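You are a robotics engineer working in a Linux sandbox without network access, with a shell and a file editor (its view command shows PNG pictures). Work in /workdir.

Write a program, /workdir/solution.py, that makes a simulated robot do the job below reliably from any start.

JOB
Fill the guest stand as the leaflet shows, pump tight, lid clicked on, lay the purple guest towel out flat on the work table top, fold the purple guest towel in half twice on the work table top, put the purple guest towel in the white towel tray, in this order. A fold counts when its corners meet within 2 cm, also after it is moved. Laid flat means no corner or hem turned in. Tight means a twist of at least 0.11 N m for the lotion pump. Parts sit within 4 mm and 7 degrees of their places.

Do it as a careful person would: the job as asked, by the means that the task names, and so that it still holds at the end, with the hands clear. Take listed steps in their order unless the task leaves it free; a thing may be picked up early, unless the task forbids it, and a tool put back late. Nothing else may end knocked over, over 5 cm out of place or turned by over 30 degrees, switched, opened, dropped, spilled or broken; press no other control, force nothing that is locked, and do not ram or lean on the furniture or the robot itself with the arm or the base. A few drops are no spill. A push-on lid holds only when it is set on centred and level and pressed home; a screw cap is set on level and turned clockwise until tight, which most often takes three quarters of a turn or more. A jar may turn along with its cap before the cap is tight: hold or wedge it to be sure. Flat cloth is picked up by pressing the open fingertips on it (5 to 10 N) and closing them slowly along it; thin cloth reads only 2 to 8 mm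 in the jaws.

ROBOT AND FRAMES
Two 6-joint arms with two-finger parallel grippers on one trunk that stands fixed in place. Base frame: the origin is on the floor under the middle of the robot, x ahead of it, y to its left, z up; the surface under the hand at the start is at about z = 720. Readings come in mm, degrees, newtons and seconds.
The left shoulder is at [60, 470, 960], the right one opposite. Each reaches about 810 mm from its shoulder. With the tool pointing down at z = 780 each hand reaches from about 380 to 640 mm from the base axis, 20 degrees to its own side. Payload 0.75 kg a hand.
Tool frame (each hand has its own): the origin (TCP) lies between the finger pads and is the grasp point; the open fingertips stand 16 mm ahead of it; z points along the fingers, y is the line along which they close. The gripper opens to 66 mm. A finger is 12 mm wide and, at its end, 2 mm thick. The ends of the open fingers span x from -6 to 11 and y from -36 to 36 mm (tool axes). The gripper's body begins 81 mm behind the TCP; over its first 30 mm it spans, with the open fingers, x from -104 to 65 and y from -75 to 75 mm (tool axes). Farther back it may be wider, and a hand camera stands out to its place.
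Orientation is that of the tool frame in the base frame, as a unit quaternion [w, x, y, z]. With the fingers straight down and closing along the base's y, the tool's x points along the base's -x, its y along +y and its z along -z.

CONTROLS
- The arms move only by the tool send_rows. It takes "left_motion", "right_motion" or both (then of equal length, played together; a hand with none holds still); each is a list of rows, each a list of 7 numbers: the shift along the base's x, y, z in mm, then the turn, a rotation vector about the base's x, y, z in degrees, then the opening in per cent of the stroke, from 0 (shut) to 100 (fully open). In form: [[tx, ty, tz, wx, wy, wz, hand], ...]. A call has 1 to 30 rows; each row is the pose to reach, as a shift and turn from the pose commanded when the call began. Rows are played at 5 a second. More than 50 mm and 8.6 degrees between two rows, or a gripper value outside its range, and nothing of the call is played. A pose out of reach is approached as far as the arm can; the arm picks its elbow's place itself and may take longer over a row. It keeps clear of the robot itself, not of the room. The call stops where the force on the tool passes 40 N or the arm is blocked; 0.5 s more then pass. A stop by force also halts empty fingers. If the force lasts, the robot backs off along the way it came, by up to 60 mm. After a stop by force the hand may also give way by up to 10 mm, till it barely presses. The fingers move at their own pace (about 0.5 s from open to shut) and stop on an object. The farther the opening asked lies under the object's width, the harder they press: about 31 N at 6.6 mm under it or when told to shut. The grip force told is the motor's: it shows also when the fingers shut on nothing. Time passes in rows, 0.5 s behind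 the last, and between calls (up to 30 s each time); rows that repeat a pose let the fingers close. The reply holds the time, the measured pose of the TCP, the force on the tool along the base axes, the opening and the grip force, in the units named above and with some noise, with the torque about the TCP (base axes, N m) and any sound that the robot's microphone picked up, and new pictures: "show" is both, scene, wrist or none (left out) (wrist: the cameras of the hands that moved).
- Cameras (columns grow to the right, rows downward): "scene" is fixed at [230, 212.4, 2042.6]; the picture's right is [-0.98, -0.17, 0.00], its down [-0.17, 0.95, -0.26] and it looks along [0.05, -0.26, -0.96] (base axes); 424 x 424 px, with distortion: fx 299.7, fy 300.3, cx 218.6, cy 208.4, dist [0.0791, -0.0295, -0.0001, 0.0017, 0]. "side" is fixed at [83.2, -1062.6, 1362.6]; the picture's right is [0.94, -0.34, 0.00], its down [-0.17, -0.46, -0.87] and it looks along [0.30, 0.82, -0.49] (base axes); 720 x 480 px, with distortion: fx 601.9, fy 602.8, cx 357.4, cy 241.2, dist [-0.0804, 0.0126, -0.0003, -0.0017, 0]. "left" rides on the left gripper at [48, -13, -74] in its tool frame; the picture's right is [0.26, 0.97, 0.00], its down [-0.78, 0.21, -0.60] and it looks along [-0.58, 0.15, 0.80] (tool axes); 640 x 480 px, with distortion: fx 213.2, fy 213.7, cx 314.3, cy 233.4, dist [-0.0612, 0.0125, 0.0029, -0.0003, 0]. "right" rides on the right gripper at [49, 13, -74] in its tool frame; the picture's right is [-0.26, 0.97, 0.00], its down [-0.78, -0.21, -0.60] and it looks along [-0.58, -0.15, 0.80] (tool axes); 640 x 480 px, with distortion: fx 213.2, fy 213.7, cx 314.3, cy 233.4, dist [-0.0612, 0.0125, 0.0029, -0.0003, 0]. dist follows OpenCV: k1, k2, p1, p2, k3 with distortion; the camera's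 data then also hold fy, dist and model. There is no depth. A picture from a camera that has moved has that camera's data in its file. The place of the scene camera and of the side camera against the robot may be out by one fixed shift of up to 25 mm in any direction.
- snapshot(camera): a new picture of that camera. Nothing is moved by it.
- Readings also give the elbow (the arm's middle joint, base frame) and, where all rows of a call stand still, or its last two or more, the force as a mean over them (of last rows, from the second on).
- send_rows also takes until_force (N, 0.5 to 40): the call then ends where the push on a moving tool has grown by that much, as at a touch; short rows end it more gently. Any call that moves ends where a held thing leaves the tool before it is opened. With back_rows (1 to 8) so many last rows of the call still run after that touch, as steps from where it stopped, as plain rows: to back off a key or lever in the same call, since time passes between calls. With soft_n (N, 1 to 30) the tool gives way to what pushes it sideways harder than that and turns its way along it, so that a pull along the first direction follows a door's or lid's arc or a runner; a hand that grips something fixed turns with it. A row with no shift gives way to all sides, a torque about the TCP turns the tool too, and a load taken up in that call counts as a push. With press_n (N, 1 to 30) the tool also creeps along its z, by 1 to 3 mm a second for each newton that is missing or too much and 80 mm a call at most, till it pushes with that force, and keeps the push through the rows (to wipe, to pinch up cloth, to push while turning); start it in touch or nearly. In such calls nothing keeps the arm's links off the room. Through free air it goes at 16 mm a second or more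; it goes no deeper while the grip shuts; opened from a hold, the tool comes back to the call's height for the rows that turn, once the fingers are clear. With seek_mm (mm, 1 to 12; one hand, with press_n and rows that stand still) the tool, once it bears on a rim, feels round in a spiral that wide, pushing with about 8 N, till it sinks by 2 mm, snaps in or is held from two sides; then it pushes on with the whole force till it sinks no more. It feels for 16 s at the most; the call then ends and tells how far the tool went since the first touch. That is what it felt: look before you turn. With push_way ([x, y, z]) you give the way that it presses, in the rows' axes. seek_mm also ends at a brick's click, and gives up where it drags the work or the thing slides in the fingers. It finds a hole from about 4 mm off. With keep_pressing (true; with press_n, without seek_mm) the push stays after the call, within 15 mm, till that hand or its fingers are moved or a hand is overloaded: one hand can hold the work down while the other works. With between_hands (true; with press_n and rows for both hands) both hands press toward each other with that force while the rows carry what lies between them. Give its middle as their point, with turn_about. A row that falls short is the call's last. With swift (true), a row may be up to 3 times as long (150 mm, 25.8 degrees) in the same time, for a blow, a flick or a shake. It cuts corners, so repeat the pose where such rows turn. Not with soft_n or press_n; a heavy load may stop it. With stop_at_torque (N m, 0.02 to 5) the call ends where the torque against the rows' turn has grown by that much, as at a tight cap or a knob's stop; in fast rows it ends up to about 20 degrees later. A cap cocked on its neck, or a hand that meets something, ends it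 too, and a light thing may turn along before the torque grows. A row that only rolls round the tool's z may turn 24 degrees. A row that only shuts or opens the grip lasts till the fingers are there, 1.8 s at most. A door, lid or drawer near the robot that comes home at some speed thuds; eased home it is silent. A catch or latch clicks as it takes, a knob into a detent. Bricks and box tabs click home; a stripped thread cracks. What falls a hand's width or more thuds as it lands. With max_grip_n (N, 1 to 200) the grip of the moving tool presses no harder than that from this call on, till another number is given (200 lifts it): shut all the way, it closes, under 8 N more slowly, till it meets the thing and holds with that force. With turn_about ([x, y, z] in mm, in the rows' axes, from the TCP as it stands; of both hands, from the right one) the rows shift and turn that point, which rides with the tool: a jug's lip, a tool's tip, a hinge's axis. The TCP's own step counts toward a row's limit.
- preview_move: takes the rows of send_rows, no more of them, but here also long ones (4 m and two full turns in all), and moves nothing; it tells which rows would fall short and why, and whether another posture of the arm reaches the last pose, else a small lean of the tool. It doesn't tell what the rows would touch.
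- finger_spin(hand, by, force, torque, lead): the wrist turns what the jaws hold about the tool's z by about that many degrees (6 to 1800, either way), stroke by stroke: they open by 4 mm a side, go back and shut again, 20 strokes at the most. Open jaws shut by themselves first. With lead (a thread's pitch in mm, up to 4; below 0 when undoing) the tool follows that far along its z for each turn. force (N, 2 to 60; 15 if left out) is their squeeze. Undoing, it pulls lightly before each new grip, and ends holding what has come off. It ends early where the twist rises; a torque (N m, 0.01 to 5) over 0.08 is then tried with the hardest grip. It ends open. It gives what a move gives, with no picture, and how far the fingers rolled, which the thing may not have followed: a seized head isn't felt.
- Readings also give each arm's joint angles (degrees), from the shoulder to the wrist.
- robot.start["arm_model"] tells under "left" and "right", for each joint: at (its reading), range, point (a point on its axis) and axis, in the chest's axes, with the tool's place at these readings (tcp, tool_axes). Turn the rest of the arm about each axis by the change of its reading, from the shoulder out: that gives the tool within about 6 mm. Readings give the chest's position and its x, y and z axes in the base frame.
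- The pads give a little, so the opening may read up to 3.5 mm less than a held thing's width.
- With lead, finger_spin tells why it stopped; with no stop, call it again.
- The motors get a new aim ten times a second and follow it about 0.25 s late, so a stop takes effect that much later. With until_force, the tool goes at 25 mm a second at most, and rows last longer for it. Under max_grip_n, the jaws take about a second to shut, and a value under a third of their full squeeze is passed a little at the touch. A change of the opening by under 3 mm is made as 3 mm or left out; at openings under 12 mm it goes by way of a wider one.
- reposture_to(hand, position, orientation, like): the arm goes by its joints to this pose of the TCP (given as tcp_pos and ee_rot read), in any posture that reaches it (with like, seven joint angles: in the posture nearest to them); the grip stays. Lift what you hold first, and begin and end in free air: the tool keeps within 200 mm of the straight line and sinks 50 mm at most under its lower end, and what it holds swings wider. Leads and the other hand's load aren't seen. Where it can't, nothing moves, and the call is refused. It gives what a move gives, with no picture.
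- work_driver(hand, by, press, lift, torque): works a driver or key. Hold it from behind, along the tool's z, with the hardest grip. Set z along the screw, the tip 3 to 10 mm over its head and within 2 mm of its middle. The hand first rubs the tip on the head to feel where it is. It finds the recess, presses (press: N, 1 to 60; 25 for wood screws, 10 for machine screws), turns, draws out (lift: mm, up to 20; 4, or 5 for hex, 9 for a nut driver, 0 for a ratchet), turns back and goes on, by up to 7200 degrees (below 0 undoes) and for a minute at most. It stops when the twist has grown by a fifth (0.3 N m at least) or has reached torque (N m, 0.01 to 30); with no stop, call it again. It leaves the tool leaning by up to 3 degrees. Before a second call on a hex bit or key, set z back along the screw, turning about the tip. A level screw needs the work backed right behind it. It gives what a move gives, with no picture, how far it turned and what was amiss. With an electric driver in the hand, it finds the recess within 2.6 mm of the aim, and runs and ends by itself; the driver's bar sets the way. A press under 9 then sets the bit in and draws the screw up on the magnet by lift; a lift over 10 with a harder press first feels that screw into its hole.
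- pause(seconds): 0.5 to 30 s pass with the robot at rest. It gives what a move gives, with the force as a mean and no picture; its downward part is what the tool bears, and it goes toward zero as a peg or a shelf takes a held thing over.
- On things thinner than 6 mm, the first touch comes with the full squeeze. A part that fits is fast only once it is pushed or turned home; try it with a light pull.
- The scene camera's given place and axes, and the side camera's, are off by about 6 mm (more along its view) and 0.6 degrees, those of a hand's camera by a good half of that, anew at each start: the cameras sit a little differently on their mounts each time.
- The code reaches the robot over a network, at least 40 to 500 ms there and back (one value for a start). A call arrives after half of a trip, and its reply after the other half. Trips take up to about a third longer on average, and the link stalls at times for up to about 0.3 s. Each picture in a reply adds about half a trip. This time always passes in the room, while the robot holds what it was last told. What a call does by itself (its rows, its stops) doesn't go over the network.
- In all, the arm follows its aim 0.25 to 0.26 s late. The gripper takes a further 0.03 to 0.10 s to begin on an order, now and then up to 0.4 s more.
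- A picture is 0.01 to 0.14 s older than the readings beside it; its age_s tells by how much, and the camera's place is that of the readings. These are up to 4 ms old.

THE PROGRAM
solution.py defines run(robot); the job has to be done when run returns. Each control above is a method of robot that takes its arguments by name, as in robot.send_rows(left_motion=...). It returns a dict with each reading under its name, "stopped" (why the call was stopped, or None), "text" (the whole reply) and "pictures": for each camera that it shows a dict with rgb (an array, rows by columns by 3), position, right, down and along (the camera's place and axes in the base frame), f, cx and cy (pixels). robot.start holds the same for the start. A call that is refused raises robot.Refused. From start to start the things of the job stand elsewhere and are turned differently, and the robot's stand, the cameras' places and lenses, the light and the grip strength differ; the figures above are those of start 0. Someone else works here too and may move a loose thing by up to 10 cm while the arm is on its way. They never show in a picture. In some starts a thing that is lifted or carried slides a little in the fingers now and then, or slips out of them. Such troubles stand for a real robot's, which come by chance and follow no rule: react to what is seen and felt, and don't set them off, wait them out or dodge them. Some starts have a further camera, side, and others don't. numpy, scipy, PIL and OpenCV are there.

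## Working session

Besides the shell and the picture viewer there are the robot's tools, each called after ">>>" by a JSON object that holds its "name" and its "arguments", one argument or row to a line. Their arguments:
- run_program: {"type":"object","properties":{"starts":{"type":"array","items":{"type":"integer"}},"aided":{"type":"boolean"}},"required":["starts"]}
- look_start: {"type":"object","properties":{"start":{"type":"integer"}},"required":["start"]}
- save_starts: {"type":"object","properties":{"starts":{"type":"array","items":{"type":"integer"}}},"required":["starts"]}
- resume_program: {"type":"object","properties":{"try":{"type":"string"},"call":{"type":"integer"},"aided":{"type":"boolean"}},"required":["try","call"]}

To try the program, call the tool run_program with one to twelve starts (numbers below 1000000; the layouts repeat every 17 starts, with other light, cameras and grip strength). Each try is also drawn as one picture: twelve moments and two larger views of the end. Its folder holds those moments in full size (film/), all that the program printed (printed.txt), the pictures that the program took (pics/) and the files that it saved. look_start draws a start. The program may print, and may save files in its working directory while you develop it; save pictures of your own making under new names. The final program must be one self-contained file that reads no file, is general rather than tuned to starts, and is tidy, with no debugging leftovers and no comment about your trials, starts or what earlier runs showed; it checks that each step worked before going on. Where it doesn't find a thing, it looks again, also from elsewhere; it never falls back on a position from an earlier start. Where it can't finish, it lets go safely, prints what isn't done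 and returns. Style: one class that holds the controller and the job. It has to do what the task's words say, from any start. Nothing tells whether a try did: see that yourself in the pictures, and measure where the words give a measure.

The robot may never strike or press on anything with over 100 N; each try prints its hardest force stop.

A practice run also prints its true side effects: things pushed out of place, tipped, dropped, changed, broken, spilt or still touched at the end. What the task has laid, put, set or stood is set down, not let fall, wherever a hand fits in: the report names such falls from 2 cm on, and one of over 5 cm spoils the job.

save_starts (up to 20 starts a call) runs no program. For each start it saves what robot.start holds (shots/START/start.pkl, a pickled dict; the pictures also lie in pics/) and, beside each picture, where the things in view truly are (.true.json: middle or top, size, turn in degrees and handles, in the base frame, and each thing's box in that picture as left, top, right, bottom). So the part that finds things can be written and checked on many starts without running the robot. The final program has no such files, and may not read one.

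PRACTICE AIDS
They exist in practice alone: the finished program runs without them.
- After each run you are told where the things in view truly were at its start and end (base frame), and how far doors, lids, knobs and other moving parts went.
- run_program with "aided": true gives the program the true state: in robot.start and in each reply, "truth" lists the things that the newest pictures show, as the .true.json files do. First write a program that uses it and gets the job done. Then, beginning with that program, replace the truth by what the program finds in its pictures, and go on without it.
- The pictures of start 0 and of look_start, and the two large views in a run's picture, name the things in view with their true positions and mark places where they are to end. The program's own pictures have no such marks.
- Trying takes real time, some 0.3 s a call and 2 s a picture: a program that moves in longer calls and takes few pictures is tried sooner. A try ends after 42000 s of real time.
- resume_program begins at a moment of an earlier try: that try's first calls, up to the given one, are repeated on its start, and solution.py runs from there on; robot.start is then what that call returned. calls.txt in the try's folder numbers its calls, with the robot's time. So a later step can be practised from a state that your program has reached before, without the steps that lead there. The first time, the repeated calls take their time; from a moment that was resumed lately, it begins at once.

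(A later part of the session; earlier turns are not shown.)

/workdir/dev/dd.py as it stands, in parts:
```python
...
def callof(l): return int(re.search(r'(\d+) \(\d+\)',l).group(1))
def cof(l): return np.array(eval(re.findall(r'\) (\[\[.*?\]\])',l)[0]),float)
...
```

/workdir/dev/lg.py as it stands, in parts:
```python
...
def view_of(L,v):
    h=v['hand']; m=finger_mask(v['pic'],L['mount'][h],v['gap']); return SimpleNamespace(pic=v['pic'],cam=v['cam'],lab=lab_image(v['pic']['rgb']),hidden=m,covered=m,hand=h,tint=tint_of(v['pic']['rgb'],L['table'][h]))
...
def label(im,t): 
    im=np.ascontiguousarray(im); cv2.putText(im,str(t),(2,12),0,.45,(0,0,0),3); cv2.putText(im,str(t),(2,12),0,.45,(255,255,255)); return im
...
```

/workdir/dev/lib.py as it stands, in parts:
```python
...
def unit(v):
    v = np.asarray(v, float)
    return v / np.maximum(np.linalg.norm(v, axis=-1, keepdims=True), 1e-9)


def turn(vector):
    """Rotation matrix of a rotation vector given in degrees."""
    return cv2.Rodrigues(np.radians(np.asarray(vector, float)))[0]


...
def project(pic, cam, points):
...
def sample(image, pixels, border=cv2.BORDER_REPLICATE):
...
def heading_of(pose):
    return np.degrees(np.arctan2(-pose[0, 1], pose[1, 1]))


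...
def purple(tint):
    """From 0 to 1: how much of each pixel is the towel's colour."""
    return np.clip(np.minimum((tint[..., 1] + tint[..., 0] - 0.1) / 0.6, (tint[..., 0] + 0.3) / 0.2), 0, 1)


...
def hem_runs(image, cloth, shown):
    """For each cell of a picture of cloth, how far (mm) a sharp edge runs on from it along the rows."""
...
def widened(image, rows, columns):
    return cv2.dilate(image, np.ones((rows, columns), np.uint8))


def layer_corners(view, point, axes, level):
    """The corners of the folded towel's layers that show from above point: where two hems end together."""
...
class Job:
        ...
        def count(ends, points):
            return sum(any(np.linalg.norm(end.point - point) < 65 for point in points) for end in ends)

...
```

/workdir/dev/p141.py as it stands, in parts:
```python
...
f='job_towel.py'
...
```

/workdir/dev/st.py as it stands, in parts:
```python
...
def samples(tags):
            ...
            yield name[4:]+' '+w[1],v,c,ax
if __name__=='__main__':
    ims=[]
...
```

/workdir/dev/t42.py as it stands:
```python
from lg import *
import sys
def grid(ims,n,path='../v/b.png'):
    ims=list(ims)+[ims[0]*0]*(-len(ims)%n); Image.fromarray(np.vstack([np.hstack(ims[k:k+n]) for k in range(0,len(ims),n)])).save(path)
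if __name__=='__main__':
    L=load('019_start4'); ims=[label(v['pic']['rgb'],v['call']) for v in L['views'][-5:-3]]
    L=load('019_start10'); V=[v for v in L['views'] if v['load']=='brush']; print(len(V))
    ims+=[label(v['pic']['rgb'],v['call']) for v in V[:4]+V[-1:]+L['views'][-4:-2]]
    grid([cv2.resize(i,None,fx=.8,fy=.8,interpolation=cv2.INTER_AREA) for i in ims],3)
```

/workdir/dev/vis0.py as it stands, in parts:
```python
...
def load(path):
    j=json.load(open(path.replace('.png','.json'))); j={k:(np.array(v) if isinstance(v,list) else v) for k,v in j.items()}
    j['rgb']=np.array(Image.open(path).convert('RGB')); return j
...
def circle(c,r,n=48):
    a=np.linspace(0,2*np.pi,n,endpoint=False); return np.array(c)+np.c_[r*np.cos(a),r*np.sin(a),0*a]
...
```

```bash
cd /workdir/dev && grep -A60 -m1 "have shifted" ../runs/056_start70/log.txt | grep -v "^    led"| cut -c1-170; echo; echo ==== 65;  grep -A150 -m1 "crooked" ../runs/056_start65/log.txt | grep -v "^    led" | cut -c1-220 | head -70
```

```text
NOTE the towel's layers have shifted 163 454.3
outline 0.26 [([416, 148], 94, 3), ([540, 213], 85, 8), ([462, 369], 86, 5), ([332, 308], 83, 5)]
seen 166 (166) [[410, 144, 740], [411, 146, 734], [413, 149, 728], [405, 153, 753]] 0.26 758.0 gap 65.9 63.5
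  pressed left 72 0 [-0.6  0.5  0.5] [-2.7, 1.1, 6.4]
  closed 0.0
  pressed left 72 0 [-2.1  1.6  1.4] [-2.5, 1.6, 6.1]
  closed 0.0
  pressed left 72 0 [-1.5  0.2  0.5] [-3.9, 1.4, 10.2]
  closed 0.0
  pressed left 72 0 [-0.   0.6 -0.8] [-5.2, 3.0, 16.4]
  closed 0.0
  pressed left 72 0 [-0.7  1.6 -1.1] [-2.3, 2.6, 20.4]
  STOP 196 stopped in row 6 (left hand): the held thing left the tool; the commanded pose is now the measured one ['stopped in row 6 (left hand): the held thing left the 
  closed 0.0
NOTE the towel could not be pinched up 198 548.0
outline 0.26 [([431, 126], 86, 3), ([551, 209], 78, 8), ([450, 353], 87, 4), ([331, 269], 85, 6)]
seen 201 (201) [[432, 132, 740], [433, 132, 734], [433, 133, 728], [428, 130, 752]] 0.26 758.0 gap 63.6 63.5
  pressed left 80 0 [ 1.5 -0.3  6.7] [-4.0, 3.3, 11.1]
  closed 0.0
  pressed left 80 0 [-2.2  0.7  0.8] [-5.2, 3.8, 4.8]
  closed 0.0
  pressed left 80 0 [-1.6  0.9 -0.4] [-0.3, 0.5, 10.3]
  closed 0.0
  pressed left 80 0 [-2.2  1.5 -1.1] [-6.8, 4.4, 13.5]
  STOP 224 stopped in row 3 (left hand): the held thing left the tool; the commanded pose is now the measured one ['stopped in row 3 (left hand): the held thing left the 
  STOP 225 stopped in row 6 (left hand): the held thing left the tool; the commanded pose is now the measured one ['stopped in row 6 (left hand): the held thing left the 
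  closed 0.0
  pressed left 80 0 [-2.2  0.6 -1.7] [-3.7, 2.6, 20.3]
  STOP 231 stopped in row 6 (left hand): the held thing left the tool; the commanded pose is now the measured one ['stopped in row 6 (left hand): the held thing left the 
  closed 0.0
NOTE the towel could not be pinched up 233 641.0
outline 0.26 [([424, 123], 93, 2), ([549, 205], 90, 5), ([448, 347], 88, 4), ([328, 261], 89, 5)]
seen 236 (236) [[425, 124, 740], [429, 127, 734], [433, 129, 728], [423, 123, 751]] 0.26 757.0 gap 65.9 63.5
  pressed left 80 0 [ 3.  -4.1 12.9] [-8.2, 6.9, 14.9]
  closed 0.0
  pressed left 80 0 [0.7 0.6 5.3] [-2.9, 3.2, 7.3]
  closed 0.0
  pressed left 80 0 [-1.   1.5  1.3] [-2.5, 2.3, 4.7]
  closed 0.0
  pressed left 80 0 [-1.9  1.3 -2.1] [-5.5, 5.2, 16.1]
  STOP 262 stopped in row 6 (left hand): the held thing left the tool; the commanded pose is now the measured one ['stopped in row 6 (left hand): the held thing left the 
  closed 0.9
outline 0.29 [([426, 119], 82, 3), ([554, 202], 89, 5), ([458, 362], 89, 6), ([330, 264], 95, 5)]
seen 274 (274) [[423, 119, 737], [428, 123, 733], [432, 125, 728], [419, 117, 746]] 0.26 757.0 gap 64.4 63.5
  pressed left 0 0 [-1.5 -1.5  0.9] [-5.6, 3.0, 7.7]
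  closed 4.0
outline 0.26 [([300, -94], 104, 10), ([317, -154], 88, 5), ([415, -202], 87, 3), ([334, 65], 103, 4)]
seen 292 (292) [[323, -85, 739], [419, -197, 726], [385, -80, 723], [382, -57, 745]] 0.26 786.0 gap 63.8 63.5
  pressed left -118 0 [ 3.1 -2.5  5.8] [-2.2, 3.5, 18.1]
  closed 7.0
  pressed right 150 0 [-0.6  0.4  0.1] [-3.3, -2.0, 10.5]

==== 65
NOTE the second fold came out crooked 232 701.1
outline 0.26 [([278, -146], 89, 5), ([420, -136], 82, 5), ([413, 40], 85, 6), ([272, 40], 87, 6)]
seen 235 (235) [[282, -139, 731], [278, -144, 736], [289, -133, 747], [280, -137, 726]] 0.26 753.0 gap 66.0 65.8
  pressed left 49 20 [ 0.6 -1.2  6.1] [-3.4, 9.7, 6.1]
  closed 0.0
  pressed left 49 20 [-2.1 -1.5  4.1] [4.0, -9.4, 4.2]
  closed 0.0
  pressed left 49 20 [ 0.7 -2.4  3.4] [-1.1, 0.4, 9.9]
  closed 3.7
outline 0.35 [([414, -210], 85, 5), ([506, -139], 107, 5), ([420, 39], 118, 7), ([334, 118], 53, 15)]
seen 265 (265) [[414, -208, 724], [374, -25, 727], [330, 113, 733], [372, -55, 722]] 0.36 791.0 gap 64.3 65.8
  pressed left -78 0 [-1.5  2.   0.9] [-5.1, 7.0, 14.6]
  closed 4.6
  pressed right 156 0 [0.5 0.8 2.6] [-4.0, -3.7, 15.8]
  STOP 276 stopped in row 8 (right hand): the held thing left the tool; the commanded pose is now the measured one ['stopped in row 8 (right hand): the held thing left the tool; the commanded pose is now the measured one
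  closed 2.4
  span 275 14.2 4.4 2.2
  span 290 14.1 4.4 2.2
  span 305 16.4 4.4 2.2
  span 320 14.0 4.4 2.2
  span 335 13.7 4.4 2.2
  span 350 12.6 4.4 2.2
  span 365 13.0 4.4 2.2
  span 380 10.3 4.4 2.2
taut [-50, 50] 368 288 (288) [[428, -247, 956], [396, 2, 870], [412, 119, 1087], [412, -177, 935]] 0.18 1087.0 gap 4.4 2.2
  length 394.45027493266883
outline 0.59 [([290, -259], 101, 5), ([373, -290], 29, 4), ([505, 12], 91, 4), ([265, 127], 26, 2)]
seen 298 (298) [[369, -271, 760], [504, 11, 723], [267, 115, 745], [426, -185, 727]] 0.58 760.0 gap 63.9 66.0
  pressed left -55 0 [-4.6  4.2 -1.6] [-3.8, 4.9, 14.6]
  closed 3.7
  pressed right 26 20 [2.6 2.  2.9] [1.3, 2.1, 13.4]
  STOP 309 stopped in row 5 (right hand): the held thing left the tool; the commanded pose is now the measured one ['stopped in row 5 (right hand): the held thing left the tool; the commanded pose is now the measured one
  closed 0.9
  span 250 17.9 3.7 0.9
  span 265 11.4 3.7 0.9
  span 280 17.3 3.7 0.9
  span 295 17.2 3.7 0.9
  span 310 13.7 3.7 0.9
  span 325 16.2 3.7 0.9
  span 340 13.3 3.7 0.9
  span 355 15.3 3.7 0.9
  span 370 15.3 3.7 0.9
taut [-50, -50] 373 321 (321) [[460, -2, 739], [375, 85, 849], [404, 131, 1080], [473, 138, 770]] 0.11 1084.0 gap 3.7 0.9
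  length 398.5058829821296
outline 0.37 [([247, 78], 48, 7), ([542, 172], 81, 6)]
seen 331 (331) [[451, -18, 723], [479, 122, 723], [245, 70, 745], [500, 127, 723]] 0.36 760.0 gap 63.8 66.0
outline 0.37 [([536, 169], 80, 7), ([246, 78], 47, 7)]
seen 337 (337) [[451, -18, 723], [479, 122, 723], [245, 70, 745], [500, 127, 723]] 0.36 760.0 gap 63.8 66.0
outline 0.37 [([246, 78], 47, 5), ([542, 169], 83, 5)]
seen 343 (343) [[451, -18, 723], [479, 122, 723], [245, 70, 745], [500, 127, 723]] 0.36 760.0 gap 63.8 66.0
outline 0.37 [([538, 167], 81, 7), ([246, 78], 48, 5)]
seen 349 (349) [[451, -18, 723], [479, 122, 723], [245, 70, 745], [500, 127, 723]] 0.36 760.0 gap 63.8 66.0
outline 0.37 [([541, 169], 84, 5), ([246, 78], 47, 6)]
seen 355 (355) [[451, -18, 723], [479, 122, 723], [245, 70, 745], [500, 127, 723]] 0.36 760.0 gap 63.8 66.0
outline 0.37 [([246, 78], 47, 5), ([542, 172], 81, 7)]
seen 361 (361) [[451, -18, 723], [479, 122, 723], [245, 70, 745], [500, 127, 723]] 0.36 760.0 gap 63.8 66.0
outline 0.37 [([246, 78], 47, 5), ([542, 171], 81, 7)]
seen 367 (367) [[451, -18, 723], [479, 122, 723], [245, 70, 745], [500, 127, 723]] 0.36 760.0 gap 63.8 66.0
outline 0.37 [([246, 78], 48, 5), ([542, 172], 81, 6)]
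seen 373 (373) [[451, -18, 723], [479, 122, 723], [245, 70, 745], [500, 127, 723]] 0.36 760.0 gap 63.8 66.0
outline 0.37 [([246, 78], 48, 5), ([542, 172], 81, 6)]
seen 379 (379) [[451, -18, 723], [479, 122, 723], [245, 70, 745], [500, 127, 723]] 0.36 760.0 gap 63.8 66.0
outline 0.37 [([246, 78], 47, 5), ([541, 171], 80, 6)]
seen 385 (385) [[451, -18, 723], [479, 122, 723], [245, 70, 745], [500, 127, 723]] 0.36 760.0 gap 63.8 66.0
outline 0.37 [([542, 172], 81, 7), ([246, 77], 49, 6)]
seen 391 (391) [[451, -18, 723], [479, 122, 723], [245, 70, 745], [500, 127, 723]] 0.36 760.0 gap 63.8 66.0
outline 0.37 [([542, 172], 81, 6), ([245, 78], 45, 6)]
seen 397 (397) [[451, -18, 723], [479, 122, 723], [245, 70, 745], [500, 127, 723]] 0.36 760.0 gap 63.8 66.0
outline 0.37 [([542, 172], 81, 6), ([246, 78], 48, 5)]
seen 403 (403) [[451, -18, 723], [479, 122, 723], [245, 70, 745], [500, 127, 723]] 0.36 760.0 gap 63.8 66.0
```

```bash
cd /workdir/dev && cat > t96.py <<'E'
# per lay: share before, true corners taken, gaps, span, share after
from dd import *
for x in sys.argv[1:]:
    T=open(f'../runs/{x}/log.txt').read().splitlines(); row=''
    for i,l in enumerate(T):
        if l.startswith('seen'):
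            print(row); c=cof(l); row='%4d %s n%d'%(callof(l),l.split(']] ')[1].split()[0],T[i-1].count('(['))
        elif l.startswith('  pressed'): w=l.split(); row+=' | %s h%s l%s'%(w[1][0],w[2],w[3])
        elif l.startswith('  closed'): row+=' g'+l.split()[1]
        elif l.startswith('taut'):
            c=cof(l); row+=' | taut %s z%s'%(l.split('] ')[1].split()[0],(c[:,2]-720).astype(int).tolist())
        elif l.startswith('  length'): row+=' L%.0f'%float(l.split()[1])
        elif l.startswith(('  sides','NOTE the','FOLDED')): row+=' '+l[:40]
    print(row)
E
python t96.py 056_start66 056_start69
```

```text
   9 0.3 n3 | l h-47 l40 g2.4 | r h72 l0 g3.6
  33 0.28 n4 | l h-39 l32 g6.3 | r h164 l0 g3.9 | taut 302 z[339, 338, 190, 96] L327
  64 0.72 n5
  70 0.72 n5 | l h-62 l0 g3.9 | r h98 l0 g3.9 | taut 326 z[119, 106, 354, 339] L351
  95 0.96 n3 | l h-59 l20 g3.9 | r h76 l16 g3.3 | taut 327 z[98, 112, 337, 355] L352
 121 0.96 n3 | l h-92 l28 g3.9 | r h95 l0 g2.7 | taut 326 z[99, 91, 343, 358] L351
 148 0.97 n3 | l h-75 l20 g3.6 | r h60 l8 g3.3 | taut 337 z[99, 113, 338, 358] L361
 175 0.96 n3 | l h-76 l20 g3.9 | r h90 l0 g2.4 | taut 329 z[103, 109, 346, 360] L354
 201 0.96 n3 | l h-93 l16 g3.9 | r h75 l8 g2.7 | taut 337 z[98, 101, 357, 355] L361
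 227 0.97 n3 | l h-74 l12 g3.9 | r h90 l0 g2.4 | taut 333 z[98, 108, 347, 358] L357
 253 0.97 n3 | l h-75 l8 g4.2 | r h85 l0 g3.0 | taut 337 z[94, 111, 333, 352] L361
 279 0.97 n3 | l h-76 l12 g3.9 | r h90 l0 g2.4 | taut 324 z[109, 107, 330, 363] L348
 304 0.95 n3 | l h-88 l4 g3.9 | r h75 l8 g4.2 | taut 348 z[96, 92, 333, 355] L373
 331 0.97 n3 | l h-174 l4 g3.9 | r h-44 l12 g3.9 | taut 242 z[34, 335, 344, 20] L267
 360 0.99 n3 | l h-12 l20 g2.4 | r h103 l0 g4.8 | taut 270 z[52, 319, 351, 6] L295
 388 0.91 n4
 395 0.91 n4
 402 0.91 n4 | r h79 l0 g3.9
 418 0.4 n3 | l h-71 l36 g3.6 | r h98 l0 g3.0 | taut 284 z[104, 161, 352, 345] L310
 447 0.8 n4 | l h-110 l28 g4.5 | r h53 l20 g5.1 | taut 329 z[157, 152, 330, 338] L353 NOTE the towel would not lie flat 469 13
 473 0.79 n3 | l h-90 l0 g4.5 | r h90 l0 g4.5 | taut 323 z[143, 134, 327, 331] L348
 499 0.8 n4 | l h-69 l16 g5.1 | r h85 l20 g6.6 | taut 326 z[132, 153, 328, 324] L351
 524 0.81 n4
 530 0.81 n4 | l h-89 l0 g4.5 | r h85 l0 g5.7 | taut 331 z[145, 137, 326, 342] L356
 556 0.8 n4
 562 0.8 n3 | l h-86 l0 g3.9 | r h81 l0 g7.5 | taut 337 z[145, 132, 326, 373] L362
 588 0.81 n4
 594 0.81 n4 | l h-86 l0 g4.5 | r h85 l0 g4.2 | taut 331 z[138, 120, 323, 364] L356
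 621 0.83 n4
 627 0.83 n4 | l h-71 l20 g4.5 | r h70 l12 g4.2 | taut 332 z[137, 119, 331, 374] L357
 652 0.83 n4 | l h-85 l0 g3.3 | r h83 l0 g3.9 | taut 352 z[125, 117, 331, 375]

   9 0.3 n7 | l h-146 l0 g10.1 | r h80 l0 g3.9 | taut 368 z[308, 140, 335, 175] L393
  44 0.52 n4 | l h-12 l16 g5.3 | r h63 l28 g3.0 | taut 242 z[345, 25, 14, 357] L268
  72 0.64 n3 | l h-103 l4 g4.1 | r h30 l0 g3.9 | taut 383 z[150, 363, 164, 375] L407
 101 0.52 n4 | l h-83 l0 g3.9 | r h-3 l12 g4.1 | taut 209 z[27, 315, 339, 16] L234
 128 0.81 n5 | l h-93 l4 g3.7
 146 0.82 n4 | l h-140 l0 g6.4
 163 0.8 n4 | r h29 l0 g3.7
 179 0.46 n5 | l h-91 l12 g8.1
 195 0.45 n3 | l h-42 l36 g4.6
 214 0.38 n4 | r h175 l0 g6.2
 230 0.36 n6 | l h-109 l0 g5.1 | r h65 l0 g4.1 | taut 241 z[71, 322, 324, 51] L266
 256 0.66 n5 | l h-56 l0 g4.6 | r h97 l28 g3.7 | taut 382 z[161, 330, 170, 343] L407
 286 0.52 n4 | l h-32 l24 g3.2 | r h39 l0 g3.9 | taut 247 z[338, 36, 13, 341] L272
 312 0.86 n4 | l h-159 l0 g3.9 | r h32 l0 g3.5 | taut 289 z[362, 333, 87, 95] L314
 340 0.85 n4 | l h-60 l8 g4.4 | r h90 l0 g4.6 | taut 372 z[154, 335, 169, 352] L397
 367 0.51 n5 | l h-62 l0 g3.7 | r h122 l0 g3.9 | taut 329 z[340, 342, 354, 113] L354
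 397 0.97 n4   sides [361.  266.1 336.  276. ] | l h-75 l0 g4.1 | r h102 l0 g3.9
 421 0.51 n5 | l h9 l0 g9.4 FOLDED SPREAD 14.0 441 (441) [[307, -138 | l h4 l9 g10.8
 458 0.27 n4 NOTE the towel's layers have shifted 458
 460 0.27 n4 | l h37 l0 g0.7 | l h37 l0 g0.7 | l h37 l0 g0.0 | l h37 l0 g0.9
 496 0.27 n4 | l h0 l0 g2.3 | l h0 l0 g3.0
 520 0.33 n1 | r h162 l0 g3.7
 536 0.51 n4 | l h-73 l0 g2.5 | r h153 l0 g7.1 | taut 281 z[313, 307, 75, 238] L307
 561 0.55 n3 | l h-51 l24 g4.4 | r h59 l28 g3.9 | taut 225 z[67, 331, 337, 40] L251
 588 0.59 n5 | l h-106 l0 g3.9 | r h115 l20 g4.4 | taut 242 z[49, 323, 335, 9] L266
 617 0.7 n6 | l h-179 l20 g3.9 | r h-25 l0 g6.7 | taut 348 z[274, 325, 137, 168] L373
 651 0.75 n5 | l h-85 l0 g3.5 | r h90 l0 g3.9
```

```bash
cd /workdir/dev && cat lg.py | head -30; cat ex.py; ls ../runs/056_start66; grep -B1 -E "^seen (95|227|360|388|524|530|556) " ../runs/056_start66/log.txt | cut -c1-200
```

```text
from lib import *
from dv import show,sheet,pickle,json,glob,Image,bundle,marks
def load(run):
    d=f'/workdir/runs/{run}'; L=pickle.load(open(d+'/log.pkl','rb'))
    F={c:sorted(glob.glob(f'{d}/pics/*_{c}.png'),key=lambda f:int(f.split('/')[-1].split('_')[0])) for c in('left','right','scene','side')}
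    n={c:sum(1 for l in L['log'] if c in l['reply']['pictures']) for c in F}; F={c:F[c][len(F[c])-n[c]:] for c in F}
    for l in L['log']:
        for c,p in l['reply']['pictures'].items(): p['rgb']=np.array(Image.open(F[c].pop(0)).convert('RGB'))
    for v in L['views']:
        ls=[l for l in L['log'][:v['call']] if v['hand'] in l['reply']['pictures']]
        v['pic']=(ls[-1]['reply'] if ls else L['start'])['pictures'][v['hand']]
    return L
def view_of(L,v):
    h=v['hand']; m=finger_mask(v['pic'],L['mount'][h],v['gap']); return SimpleNamespace(pic=v['pic'],cam=v['cam'],lab=lab_image(v['pic']['rgb']),hidden=m,covered=m,hand=h,tint=tint_of(v['pic']['rgb'],L['table'][h]))
def closeup(pic,cam,c,S,n=250,up=(0,0,1)):
    a=unit(c-cam[:3,3]); r=unit(np.cross(a,up)); dn=np.cross(a,r)
    g=np.linspace(-S,S,n); P=c+g[None,:,None]*r+g[:,None,None]*dn
    return cv2.remap(pic['rgb'],project(pic,cam,P).astype(np.float32),None,cv2.INTER_CUBIC)
def label(im,t): 
    im=np.ascontiguousarray(im); cv2.putText(im,str(t),(2,12),0,.45,(0,0,0),3); cv2.putText(im,str(t),(2,12),0,.45,(255,255,255)); return im
NAMES={'mug':'tooth mug','flask':'lotion flask','pot':'cotton wool pot','dish':'round soap dish','soap':'round rose soap','pump':'lotion pump','lid':'wooden pot lid','brush':'guest toothbrush','towel':'purple guest towel','stand':'guest stand','blue tray':'toiletries tray','white tray':'white towel tray'}
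def shot(s):
    r=SimpleNamespace(start=pickle.load(open(f'/workdir/shots/{s}/start.pkl','rb'))); T={}
    r.snapshot=lambda camera:r.start
    for f in glob.glob(f'/workdir/shots/{s}/**/*.true.json',recursive=True):
        j=json.load(open(f))
        for t in (j if isinstance(j,list) else j['things']): T[t['name']]=t
    return Job(r),T
def to_est(J,T,board='blue tray'):
    t=T[NAMES[board]]; return J.board(board)@inverse(board_pose([*t['centre'][:2],t['yaw']+90]))
"""extract all wrist views from the first fold on: python ex.py 053 ... -> ../data/<run>.pkl"""
from lg import *
import sys,re,os
def rd(r,h):
    w,x,y,z=r[h+'_ee_rot']; return frame(r[h+'_tcp_pos'],Rotation.from_quat([x,y,z,w]).as_matrix())
for n in sys.argv[1:]:
  for d in sorted(glob.glob(f'../runs/{n}_*')):
    T=open(d+'/log.txt').read().splitlines(); tops=[l for l in T if l.startswith('top')]
    if not tops or not os.path.exists(d+'/pics'): continue
    first=int(re.search(r'(\d+) \(\d+\)',tops[0]).group(1))-4
    L=pickle.load(open(d+'/log.pkl','rb')); out=[]; c=None
    F={h:sorted(glob.glob(f'{d}/pics/*_{h}.png'),key=lambda f:int(f.split('/')[-1].split('_')[0])) for h in HANDS}
    F={h:F[h][len(F[h])-sum(1 for l in L['log'] if h in l['reply']['pictures']):] for h in F}; last=L['start']
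    for k,l in enumerate(L['log'],1):
        r=l['reply']; last=r if 'left_ee_rot' in r else last
        for t in r.get('truth') or []:
            if t['name']=='purple guest towel': c=np.array(t['own_corners'])
        for h in HANDS:
            if h not in r['pictures']: continue
            f=F[h].pop(0)
            if k<first: continue
            v=min((v for v in L['views'] if v['hand']==h),key=lambda v:abs(v['call']-k)); r0=next(x['reply'] for x in L['log'][:v['call']][::-1] if h+'_ee_rot' in x['reply'])
            pose=nudged(rd(last,h),offset(v['pose'],rd(r0,h)))
            out.append(dict(call=k,hand=h,png=open(f,'rb').read(),pic=r['pictures'][h],pose=pose,mount=L['mount'][h],gap=last[h+'_opening'],table=L['table'][h],c=c,tray=v['boards']['white tray']))
    pickle.dump((T,out),open(f'../data/{d[8:]}.pkl','wb')); print(d[8:],len(out),end='; ')
calls.txt
film
film.png
log.pkl
log.txt
marks.pkl
pics
printed.txt
solution.py
outline 0.97 [([256, -267], 81, 4), ([511, 98], 91, 2), ([239, 85], 79, 6)]
seen 95 (95) [[510, -231, 725], [511, 101, 723], [243, 84, 723], [262, -257, 737]] 0.96 737.0 gap 66.0 66.0
--
outline 0.98 [([268, -271], 85, 3), ([523, 100], 93, 3), ([254, 86], 80, 4)]
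seen 227 (227) [[526, -226, 724], [523, 104, 723], [257, 89, 726], [270, -262, 729]] 0.97 737.0 gap 63.9 63.9
--
outline 1.0 [([296, -292], 74, 4), ([641, -189], 88, 3), ([219, -23], 88, 4)]
seen 360 (360) [[534, 56, 727], [219, -20, 723], [297, -281, 725], [638, -184, 727]] 0.99 737.0 gap 66.0 66.0
--
outline 0.93 [([358, -281], 95, 2), ([668, -164], 82, 6), ([576, 77], 112, 6), ([271, -24], 117, 4)]
seen 388 (388) [[549, 76, 723], [280, -33, 723], [358, -275, 728], [633, -163, 723]] 0.91 746.0 gap 63.6 65.7
--
outline 0.83 [([267, -265], 83, 4), ([487, -276], 90, 3), ([490, 71], 129, 4), ([264, 91], 85, 4)]
seen 524 (524) [[489, 62, 736], [486, -268, 723], [306, -258, 728], [295, 85, 737]] 0.81 741.0 gap 63.6 65.4
outline 0.83 [([267, -265], 81, 4), ([487, -275], 91, 3), ([489, 71], 130, 3), ([264, 91], 85, 3)]
seen 530 (530) [[489, 62, 736], [486, -268, 723], [306, -258, 728], [295, 85, 737]] 0.81 741.0 gap 63.6 65.4
--
outline 0.82 [([262, -269], 76, 6), ([489, -269], 90, 3), ([474, 78], 135, 9), ([260, 95], 76, 5)]
seen 556 (556) [[477, 68, 736], [488, -262, 723], [307, -260, 729], [290, 89, 735]] 0.8 740.0 gap 65.7 66.0
```

```bash
cd /workdir/dev && cat > t97.py <<'E'
# top-down mosaics at 'seen' calls: run:calls
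from dd import *
ims=[]; S=float(os.environ.get('S',1.4))
for x in sys.argv[1:]:
    run,cs=x.split(':'); L=load(run); T=open(f'../runs/{run}/log.txt').read().splitlines()
    for k in map(int,cs.split(',')):
        i=next(i for i,l in enumerate(T) if l.startswith('seen %d '%k)); c=cof(T[i]); found=eval(T[i-1].split(' ',2)[2])
        vs=[v for v in L['views'] if k-6<v['call']<=k and v['pose'][2,3]>920]
        P=np.stack(np.meshgrid(np.arange(700,190,-S),np.arange(200,-340,-S),indexing='ij'),-1); P=np.dstack([P,np.full(P.shape[:2],723)]); acc=0; W=1e-9
        for v in vs:
            w=view_of(L,v); px=project(w.pic,w.cam,P); st=unit(w.cam[:3,3]-P)[...,2]**30*(sample(1-w.hidden,px,cv2.BORDER_CONSTANT)>0); acc=acc+st[...,None]*sample(w.pic['rgb'],px); W=W+st
        im=(acc/W[...,None]).astype(np.uint8); f=lambda p:(int((200-p[1])/S),int((700-p[0])/S))
        for p in c: cv2.circle(im,f(p),3,(255,0,0),-1)
        for p in found: cv2.circle(im,f(p[0]),7,(0,255,0),1)
        ims.append(label(im,f'{run[9:]}:{k}'))
    del L
grid(ims,int(os.environ.get('W',4)))
E
python t97.py 056_start66:95,227,331,388,447,499,524,594 056_start65:265,298,331 056_start69:128
```

```text
(no output)
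```

View /workdir/v/b.png

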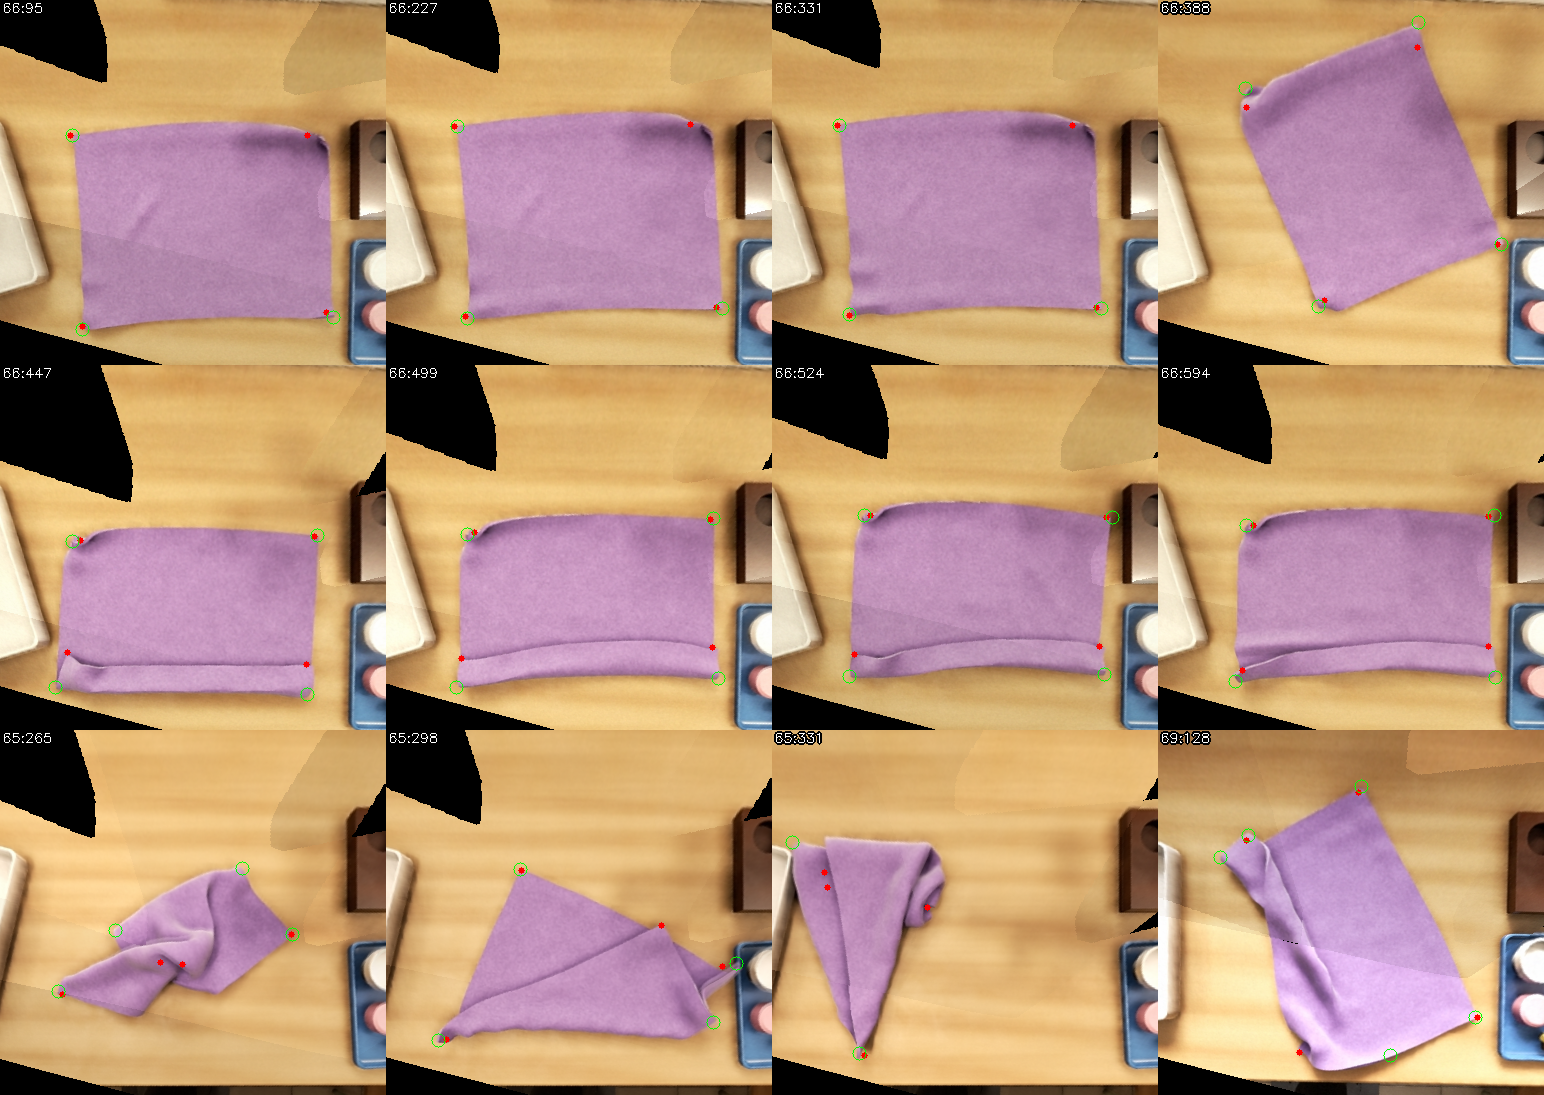

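```bash
cd /workdir/dev && cat > t98.py <<'E'
# collect the layer views of runs into ../data/layers_NNN.pkl
from dd import *
for n in sys.argv[1:]:
    out=[]
    for d in sorted(glob.glob(f'../runs/{n}_*')):
        T=open(d+'/log.txt').read().splitlines()
        if not any(l.startswith('NOTE layers') for l in T): continue
        L=load(d[8:])
        for l in T:
            if l.startswith(('FOLDED','TRAY')): c=cof(l); tag=l[0]; k=0
            if l.startswith('NOTE layers'):
                call=int(l.split()[4]); v=[v for v in L['views'] if v['call']==call][0]; w=view_of(L,v); ang=heading_of(v['pose'])+45+(25 if k else 0); k+=1
                if len(l.split())>5: ang=float(l.split()[5])
                left=turn([0,0,ang])[:2,0]; del w.lab
                out.append((f'{d[17:]}:{call}{tag}',w,c,np.array([[left[1],-left[0]],left])))
        del L
    pickle.dump(out,open(f'../data/layers_{n}.pkl','wb')); print(len(out))
E
python t98.py 056; cat > t99.py <<'E'
from dd import *
import lib
sp=lambda c:cdist(c[:,:2],c[:,:2]).max(initial=0); ims=[]
for name,v,c,ax in pickle.load(open(f'../data/layers_{sys.argv[1]}.pkl','rb'))[int(os.environ.get('A',0)):][:36]:
    p=c[:,:2].mean(0); z=c[:,2].mean(); cs=layer_corners(v,p,ax,z); steps=np.arange(-45,70,.5); P=p+steps[:,None,None]*ax[0]+steps[None,:,None]*ax[1]
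    im=sample(v.pic['rgb'],project(v.pic,v.cam,np.dstack([P,np.full(P.shape[:2],z)]))).copy()
    for q in cs: cv2.circle(im,tuple(((q-p)@ax.T*2+90).astype(int)[::-1].tolist()),5,(255,0,0),1)
    ims.append(label(im[::-1,::-1],'%s %.0f / %.0f'%(name,sp(cs),sp(c))))
grid(ims,7)
E
python t99.py 056
```

```text
27
```

View /workdir/v/b.png

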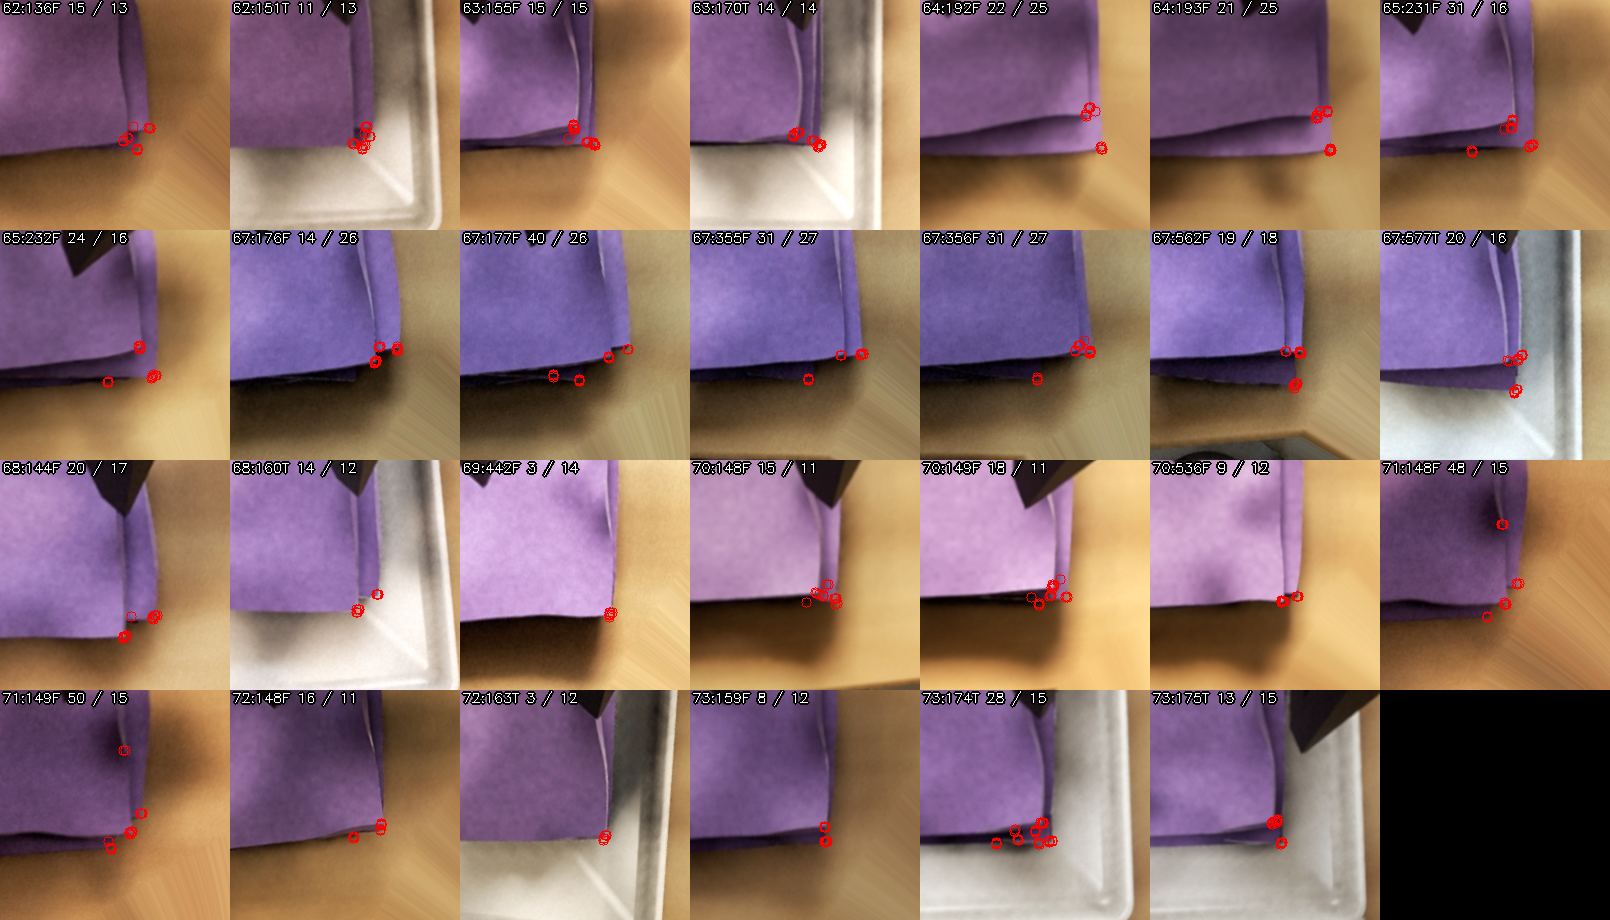

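```bash
cd /workdir/dev && python ex.py 056 >/dev/null; cat t92.py; python t92.py 055 056 | cut -c1-200
```

```text
from dd import *
f=lambda v:' '.join('%3.0f,%3.0f'%tuple(p[:2]) for p in np.atleast_2d(v)); sp=lambda c:max(np.linalg.norm((a-b)[:2]) for a in c for b in c); rows=[]
for n in sys.argv[1:]:
 for d in sorted(glob.glob(f'../runs/{n}_*')):
    T=open(d+'/log.txt').read().splitlines(); F=list(folds1(T))
    for (i,o,k0,k1,k2,deep),nx in zip(F,[x[0] for x in F[1:]]+[None]):
        S=T[i:nx]; j=next((j for j,l in enumerate(S) if l.startswith('FOLDED')),None)
        if j is None: continue
        c=cof([l for l in S[:j] if l.startswith('seen')][-1])[o,:2]; left=unit(c[3]-c[0]); ax=np.array([[left[1],-left[0]],left]); c=c@ax.T
        g=cof(S[j])[o,:2]@ax.T; gaps=[l.split()[1] for l in S[:j] if l.startswith('  closed')]; tr=[l.split()[2] for l in S if l.startswith('TRAY')]
        short=float([l for l in S[:j] if l.startswith('NOTE short')][-1].split()[-1])
        rows.append([*(c[1]-c[0]),*(c[2]-c[3]),*(g[1]-g[0]),*(g[2]-g[3]),*(g[2:].mean(0)-g[:2].mean(0)),short]); print(n,d.split('start')[1],'R,L',f([c[1]-c[0],c[2]-c[3]]),'| B-A C-D flap',f(np.reshape(rows[-1][4:10],(3,2))),'short %2.0f | %2.0f'%(short,sp(g)),*tr,gaps)
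R=np.array(rows); print(R.mean(0),np.median(R,0),R.std(0),sep='\n'); print(np.polyfit(R[:,3],R[:,7],1),np.polyfit(R[:,10],R[:,9],1))
055 46 R,L  -3, -2  -5, -6 | B-A C-D flap  -3,  9   2,-37  18,-12 short  0 | 40 42.0 ['4.8', '4.4', '6.5']
055 47 R,L  -2,  2  -4,-14 | B-A C-D flap  -1,  2  -4, -6   0, -9 short  2 | 13 12.0 ['6.7']
055 48 R,L  -6, -0   7,-15 | B-A C-D flap  -6,  2   6,-20  10,-11 short  3 | 27 24.0 ['7.3']
055 49 R,L  -4,  7   7, -9 | B-A C-D flap  -5,  6  10,-11   3,  1 short  5 | 15 20.0 ['10.5']
055 51 R,L   1,  2   3, -9 | B-A C-D flap  -2,  2   3,-13   5, -1 short 11 | 13 10.0 ['6.3']
055 52 R,L   1, -4  -9, -9 | B-A C-D flap   2,  0  -7,-14  -0, -8 short  2 | 15 18.0 ['7.4']
055 53 R,L  -3, -5 -23, -7 | B-A C-D flap  -3, -4 -23,-13   9, -6 short 10 | 27 21.0 ['7.7']
055 54 R,L   2, -6 -10,-12 | B-A C-D flap  -4, -6 -12, -4   6, -9 short  3 | 15 14.0 ['6.2']
055 57 R,L   7,  0  13,-16 | B-A C-D flap   4,  1  20,-14  -1, -1 short  4 | 25 34.0 ['6.6']
055 58 R,L   2, -0  24,  2 | B-A C-D flap   0,  1  26,-16  -3, 16 short 18 | 30 ['8.3']
055 61 R,L -19,  7   0,-12 | B-A C-D flap -16,  7   1, -6   6,-10 short  6 | 22 16.0 ['6.9']
056 62 R,L  -0, -7   2,-13 | B-A C-D flap  -4, -6   4,-12   4, -0 short  8 | 13 13.0 ['9.4']
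056 63 R,L  -1, -2  -3, -7 | B-A C-D flap  -4, -2  -7, -7   2,  8 short 10 | 15 14.0 ['8.8']
056 64 R,L  -2,  1 -19,-19 | B-A C-D flap  -6,  2 -15, -8   4,-20 short  3 | 25 ['8.7']
056 65 R,L   2, -3   6, -7 | B-A C-D flap   2, -2 -11,-11   3, -0 short  5 | 16 ['7.7']
056 67 R,L   4, -1   2,-15 | B-A C-D flap  -3,  0   7,-13  10,-15 short -2 | 26 ['6.5']
056 67 R,L   3,  1  -2,-12 | B-A C-D flap  -3,  0   2,-11  10,-19 short  0 | 27 ['6.5']
056 67 R,L  -8, -0  -3,-11 | B-A C-D flap  -9, -1  -1, -8  11,  2 short  7 | 18 16.0 ['8.2']
056 68 R,L  -1, -3   9,-13 | B-A C-D flap  -0, -2   8,-15  -2, -1 short  2 | 17 12.0 ['7.8']
056 69 R,L  -1, -3   4,-16 | B-A C-D flap  -4, -3   4, -3  -9, -1 short  6 | 14 16.0 ['9.4']
056 70 R,L  -2, -4  -0,-11 | B-A C-D flap  -6, -3  -3, -8  -6,  4 short  3 | 11 10.0 ['6.1']
056 70 R,L   7, -2   3,-18 | B-A C-D flap  -1, -2   4, -8  -2,  6 short  8 | 12 21.0 ['6.5']
056 71 R,L  14,  2   8,-10 | B-A C-D flap   7, -0   9, -8   5, -3 short  7 | 15 ['6.7']
056 72 R,L   1, -6   1,-15 | B-A C-D flap  -2, -5  -1, -2  -2, -6 short  0 | 11 12.0 ['6.7']
056 73 R,L   3,  6   5,-14 | B-A C-D flap  -1,  5   5, -5   8, -0 short  3 | 12 15.0 ['6.7']
[ -0.2  -0.8   0.5 -11.5  -2.7   0.    1.1 -11.    3.5  -3.8   5. ]
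[ -0.4  -1.1   1.6 -12.   -3.    0.    2.4 -11.    3.8  -1.4   4. ]
[ 5.8  3.7  9.5  4.4  4.4  3.8 10.3  6.9  6.   8.1  4.3]
[ -0.6 -17.7] [  1.4 -10.7]
```

```bash
cd /workdir/dev && cat > t100.py <<'E'
from dd import *
import st
sp=lambda c:cdist(c[:,:2],c[:,:2]).max(initial=0)
def lc(view, point, axes, level, K=4.5, off=20):
    steps = np.arange(-45, 70, 0.5)
    points = point + steps[:, None, None] * axes[0] + steps[None, :, None] * axes[1]
    pixels = project(view.pic, view.cam, np.dstack([points, np.full(points.shape[:2], level)]))
    shown = sample(1 - view.hidden, pixels, cv2.BORDER_CONSTANT) > 0
    cloth = shown & (sample(purple(view.tint), pixels) > 0.5)
    cloth = cv2.morphologyEx(cloth.astype(np.uint8), cv2.MORPH_OPEN, np.ones((5, 5), np.uint8))
    image = sample(np.sqrt(view.pic['rgb'].astype(np.float32) + off), pixels)
    image = cv2.GaussianBlur(image, (0, 0), 1.3) - cv2.GaussianBlur(image, (0, 0), 5)
    runs = [hem_runs(*(part.swapaxes(0, k) for part in (image, cloth, shown))).swapaxes(0, k).copy() for k in (0, 1)]
    around = [widened(run, 9, 9) for run in runs]; out=[]
    for k in (0,1):
        m=(runs[k] > 14) & (runs[k] >= around[k])
        behind=np.roll(np.roll(cv2.blur(cloth.astype(np.float32),(5,5)),12,1-k),-2,k)
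        out.append(np.c_[points[m]+1.5*axes[1-k],around[1-k][m],behind[m]])
    return np.concatenate(out)
if __name__=='__main__':
    S=list(st.samples(['table','tray','tables','trays']))+pickle.load(open('../data/layers_056.pkl','rb')); rng=np.random.default_rng(0); R=[]
    for name,v,c,ax in S:
        for j in range(4):
            a=ax@turn([0,0,rng.normal()*2])[:2,:2]; R.append((name,sp(c),{o:lc(v,c[:,:2].mean(0)+rng.normal(size=2)*5,a,c[:,2].mean(),off=o) for o in (20,3)}))
    pickle.dump(R,open('../data/lc.pkl','wb'))
E
python t100.py; cat > t101.py <<'E'
from dd import *
sp=lambda c:cdist(c[:,:2],c[:,:2]).max(initial=0)
R=pickle.load(open('../data/lc.pkl','rb')); t=np.array([r[1] for r in R]); print((t<=18).sum(),(t>21.5).sum())
for o in (20,3):
  for lo,full,beh in [(2.5,2.5,0),(2.5,5,0),(2.5,8,0),(2.5,14,0.5),(2.5,14,0.2),(2.5,8,0.5),(2.5,8,0.2),(2.5,8,0.05),(1.5,8,0.05),(4,8,0.5),(2.5,6,0.2),(0,8,0.05)]:
    m=np.array([sp(p[(p[:,2]>full)|((p[:,2]>lo)&(p[:,3]<beh))]) for p in (r[2][o] for r in R)])
    print(o,lo,full,beh,'alarms',((m>20)&(t<=18)).sum(),'missed',((m<=20)&(t>21.5)).sum(),sorted({R[i][0] for i in np.flatnonzero((m<=20)&(t>21.5))}))
E
python t101.py
```

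```text
164 88
20 2.5 2.5 0 alarms 34 missed 2 ['67:176F']
20 2.5 5 0 alarms 10 missed 2 ['67:176F']
20 2.5 8 0 alarms 1 missed 3 ['67:176F', '67:177F']
20 2.5 14 0.5 alarms 20 missed 2 ['67:176F']
20 2.5 14 0.2 alarms 9 missed 2 ['67:176F']
20 2.5 8 0.5 alarms 20 missed 2 ['67:176F']
20 2.5 8 0.2 alarms 9 missed 2 ['67:176F']
20 2.5 8 0.05 alarms 9 missed 2 ['67:176F']
20 1.5 8 0.05 alarms 9 missed 2 ['67:176F']
20 4 8 0.5 alarms 10 missed 2 ['67:176F']
20 2.5 6 0.2 alarms 9 missed 2 ['67:176F']
20 0 8 0.05 alarms 10 missed 2 ['67:176F']
3 2.5 2.5 0 alarms 42 missed 0 []
3 2.5 5 0 alarms 13 missed 0 []
3 2.5 8 0 alarms 3 missed 1 ['67:177F']
3 2.5 14 0.5 alarms 22 missed 0 []
3 2.5 14 0.2 alarms 11 missed 0 []
3 2.5 8 0.5 alarms 22 missed 0 []
3 2.5 8 0.2 alarms 11 missed 0 []
3 2.5 8 0.05 alarms 11 missed 0 []
3 1.5 8 0.05 alarms 11 missed 0 []
3 4 8 0.5 alarms 15 missed 0 []
3 2.5 6 0.2 alarms 12 missed 0 []
3 0 8 0.05 alarms 13 missed 0 []
```

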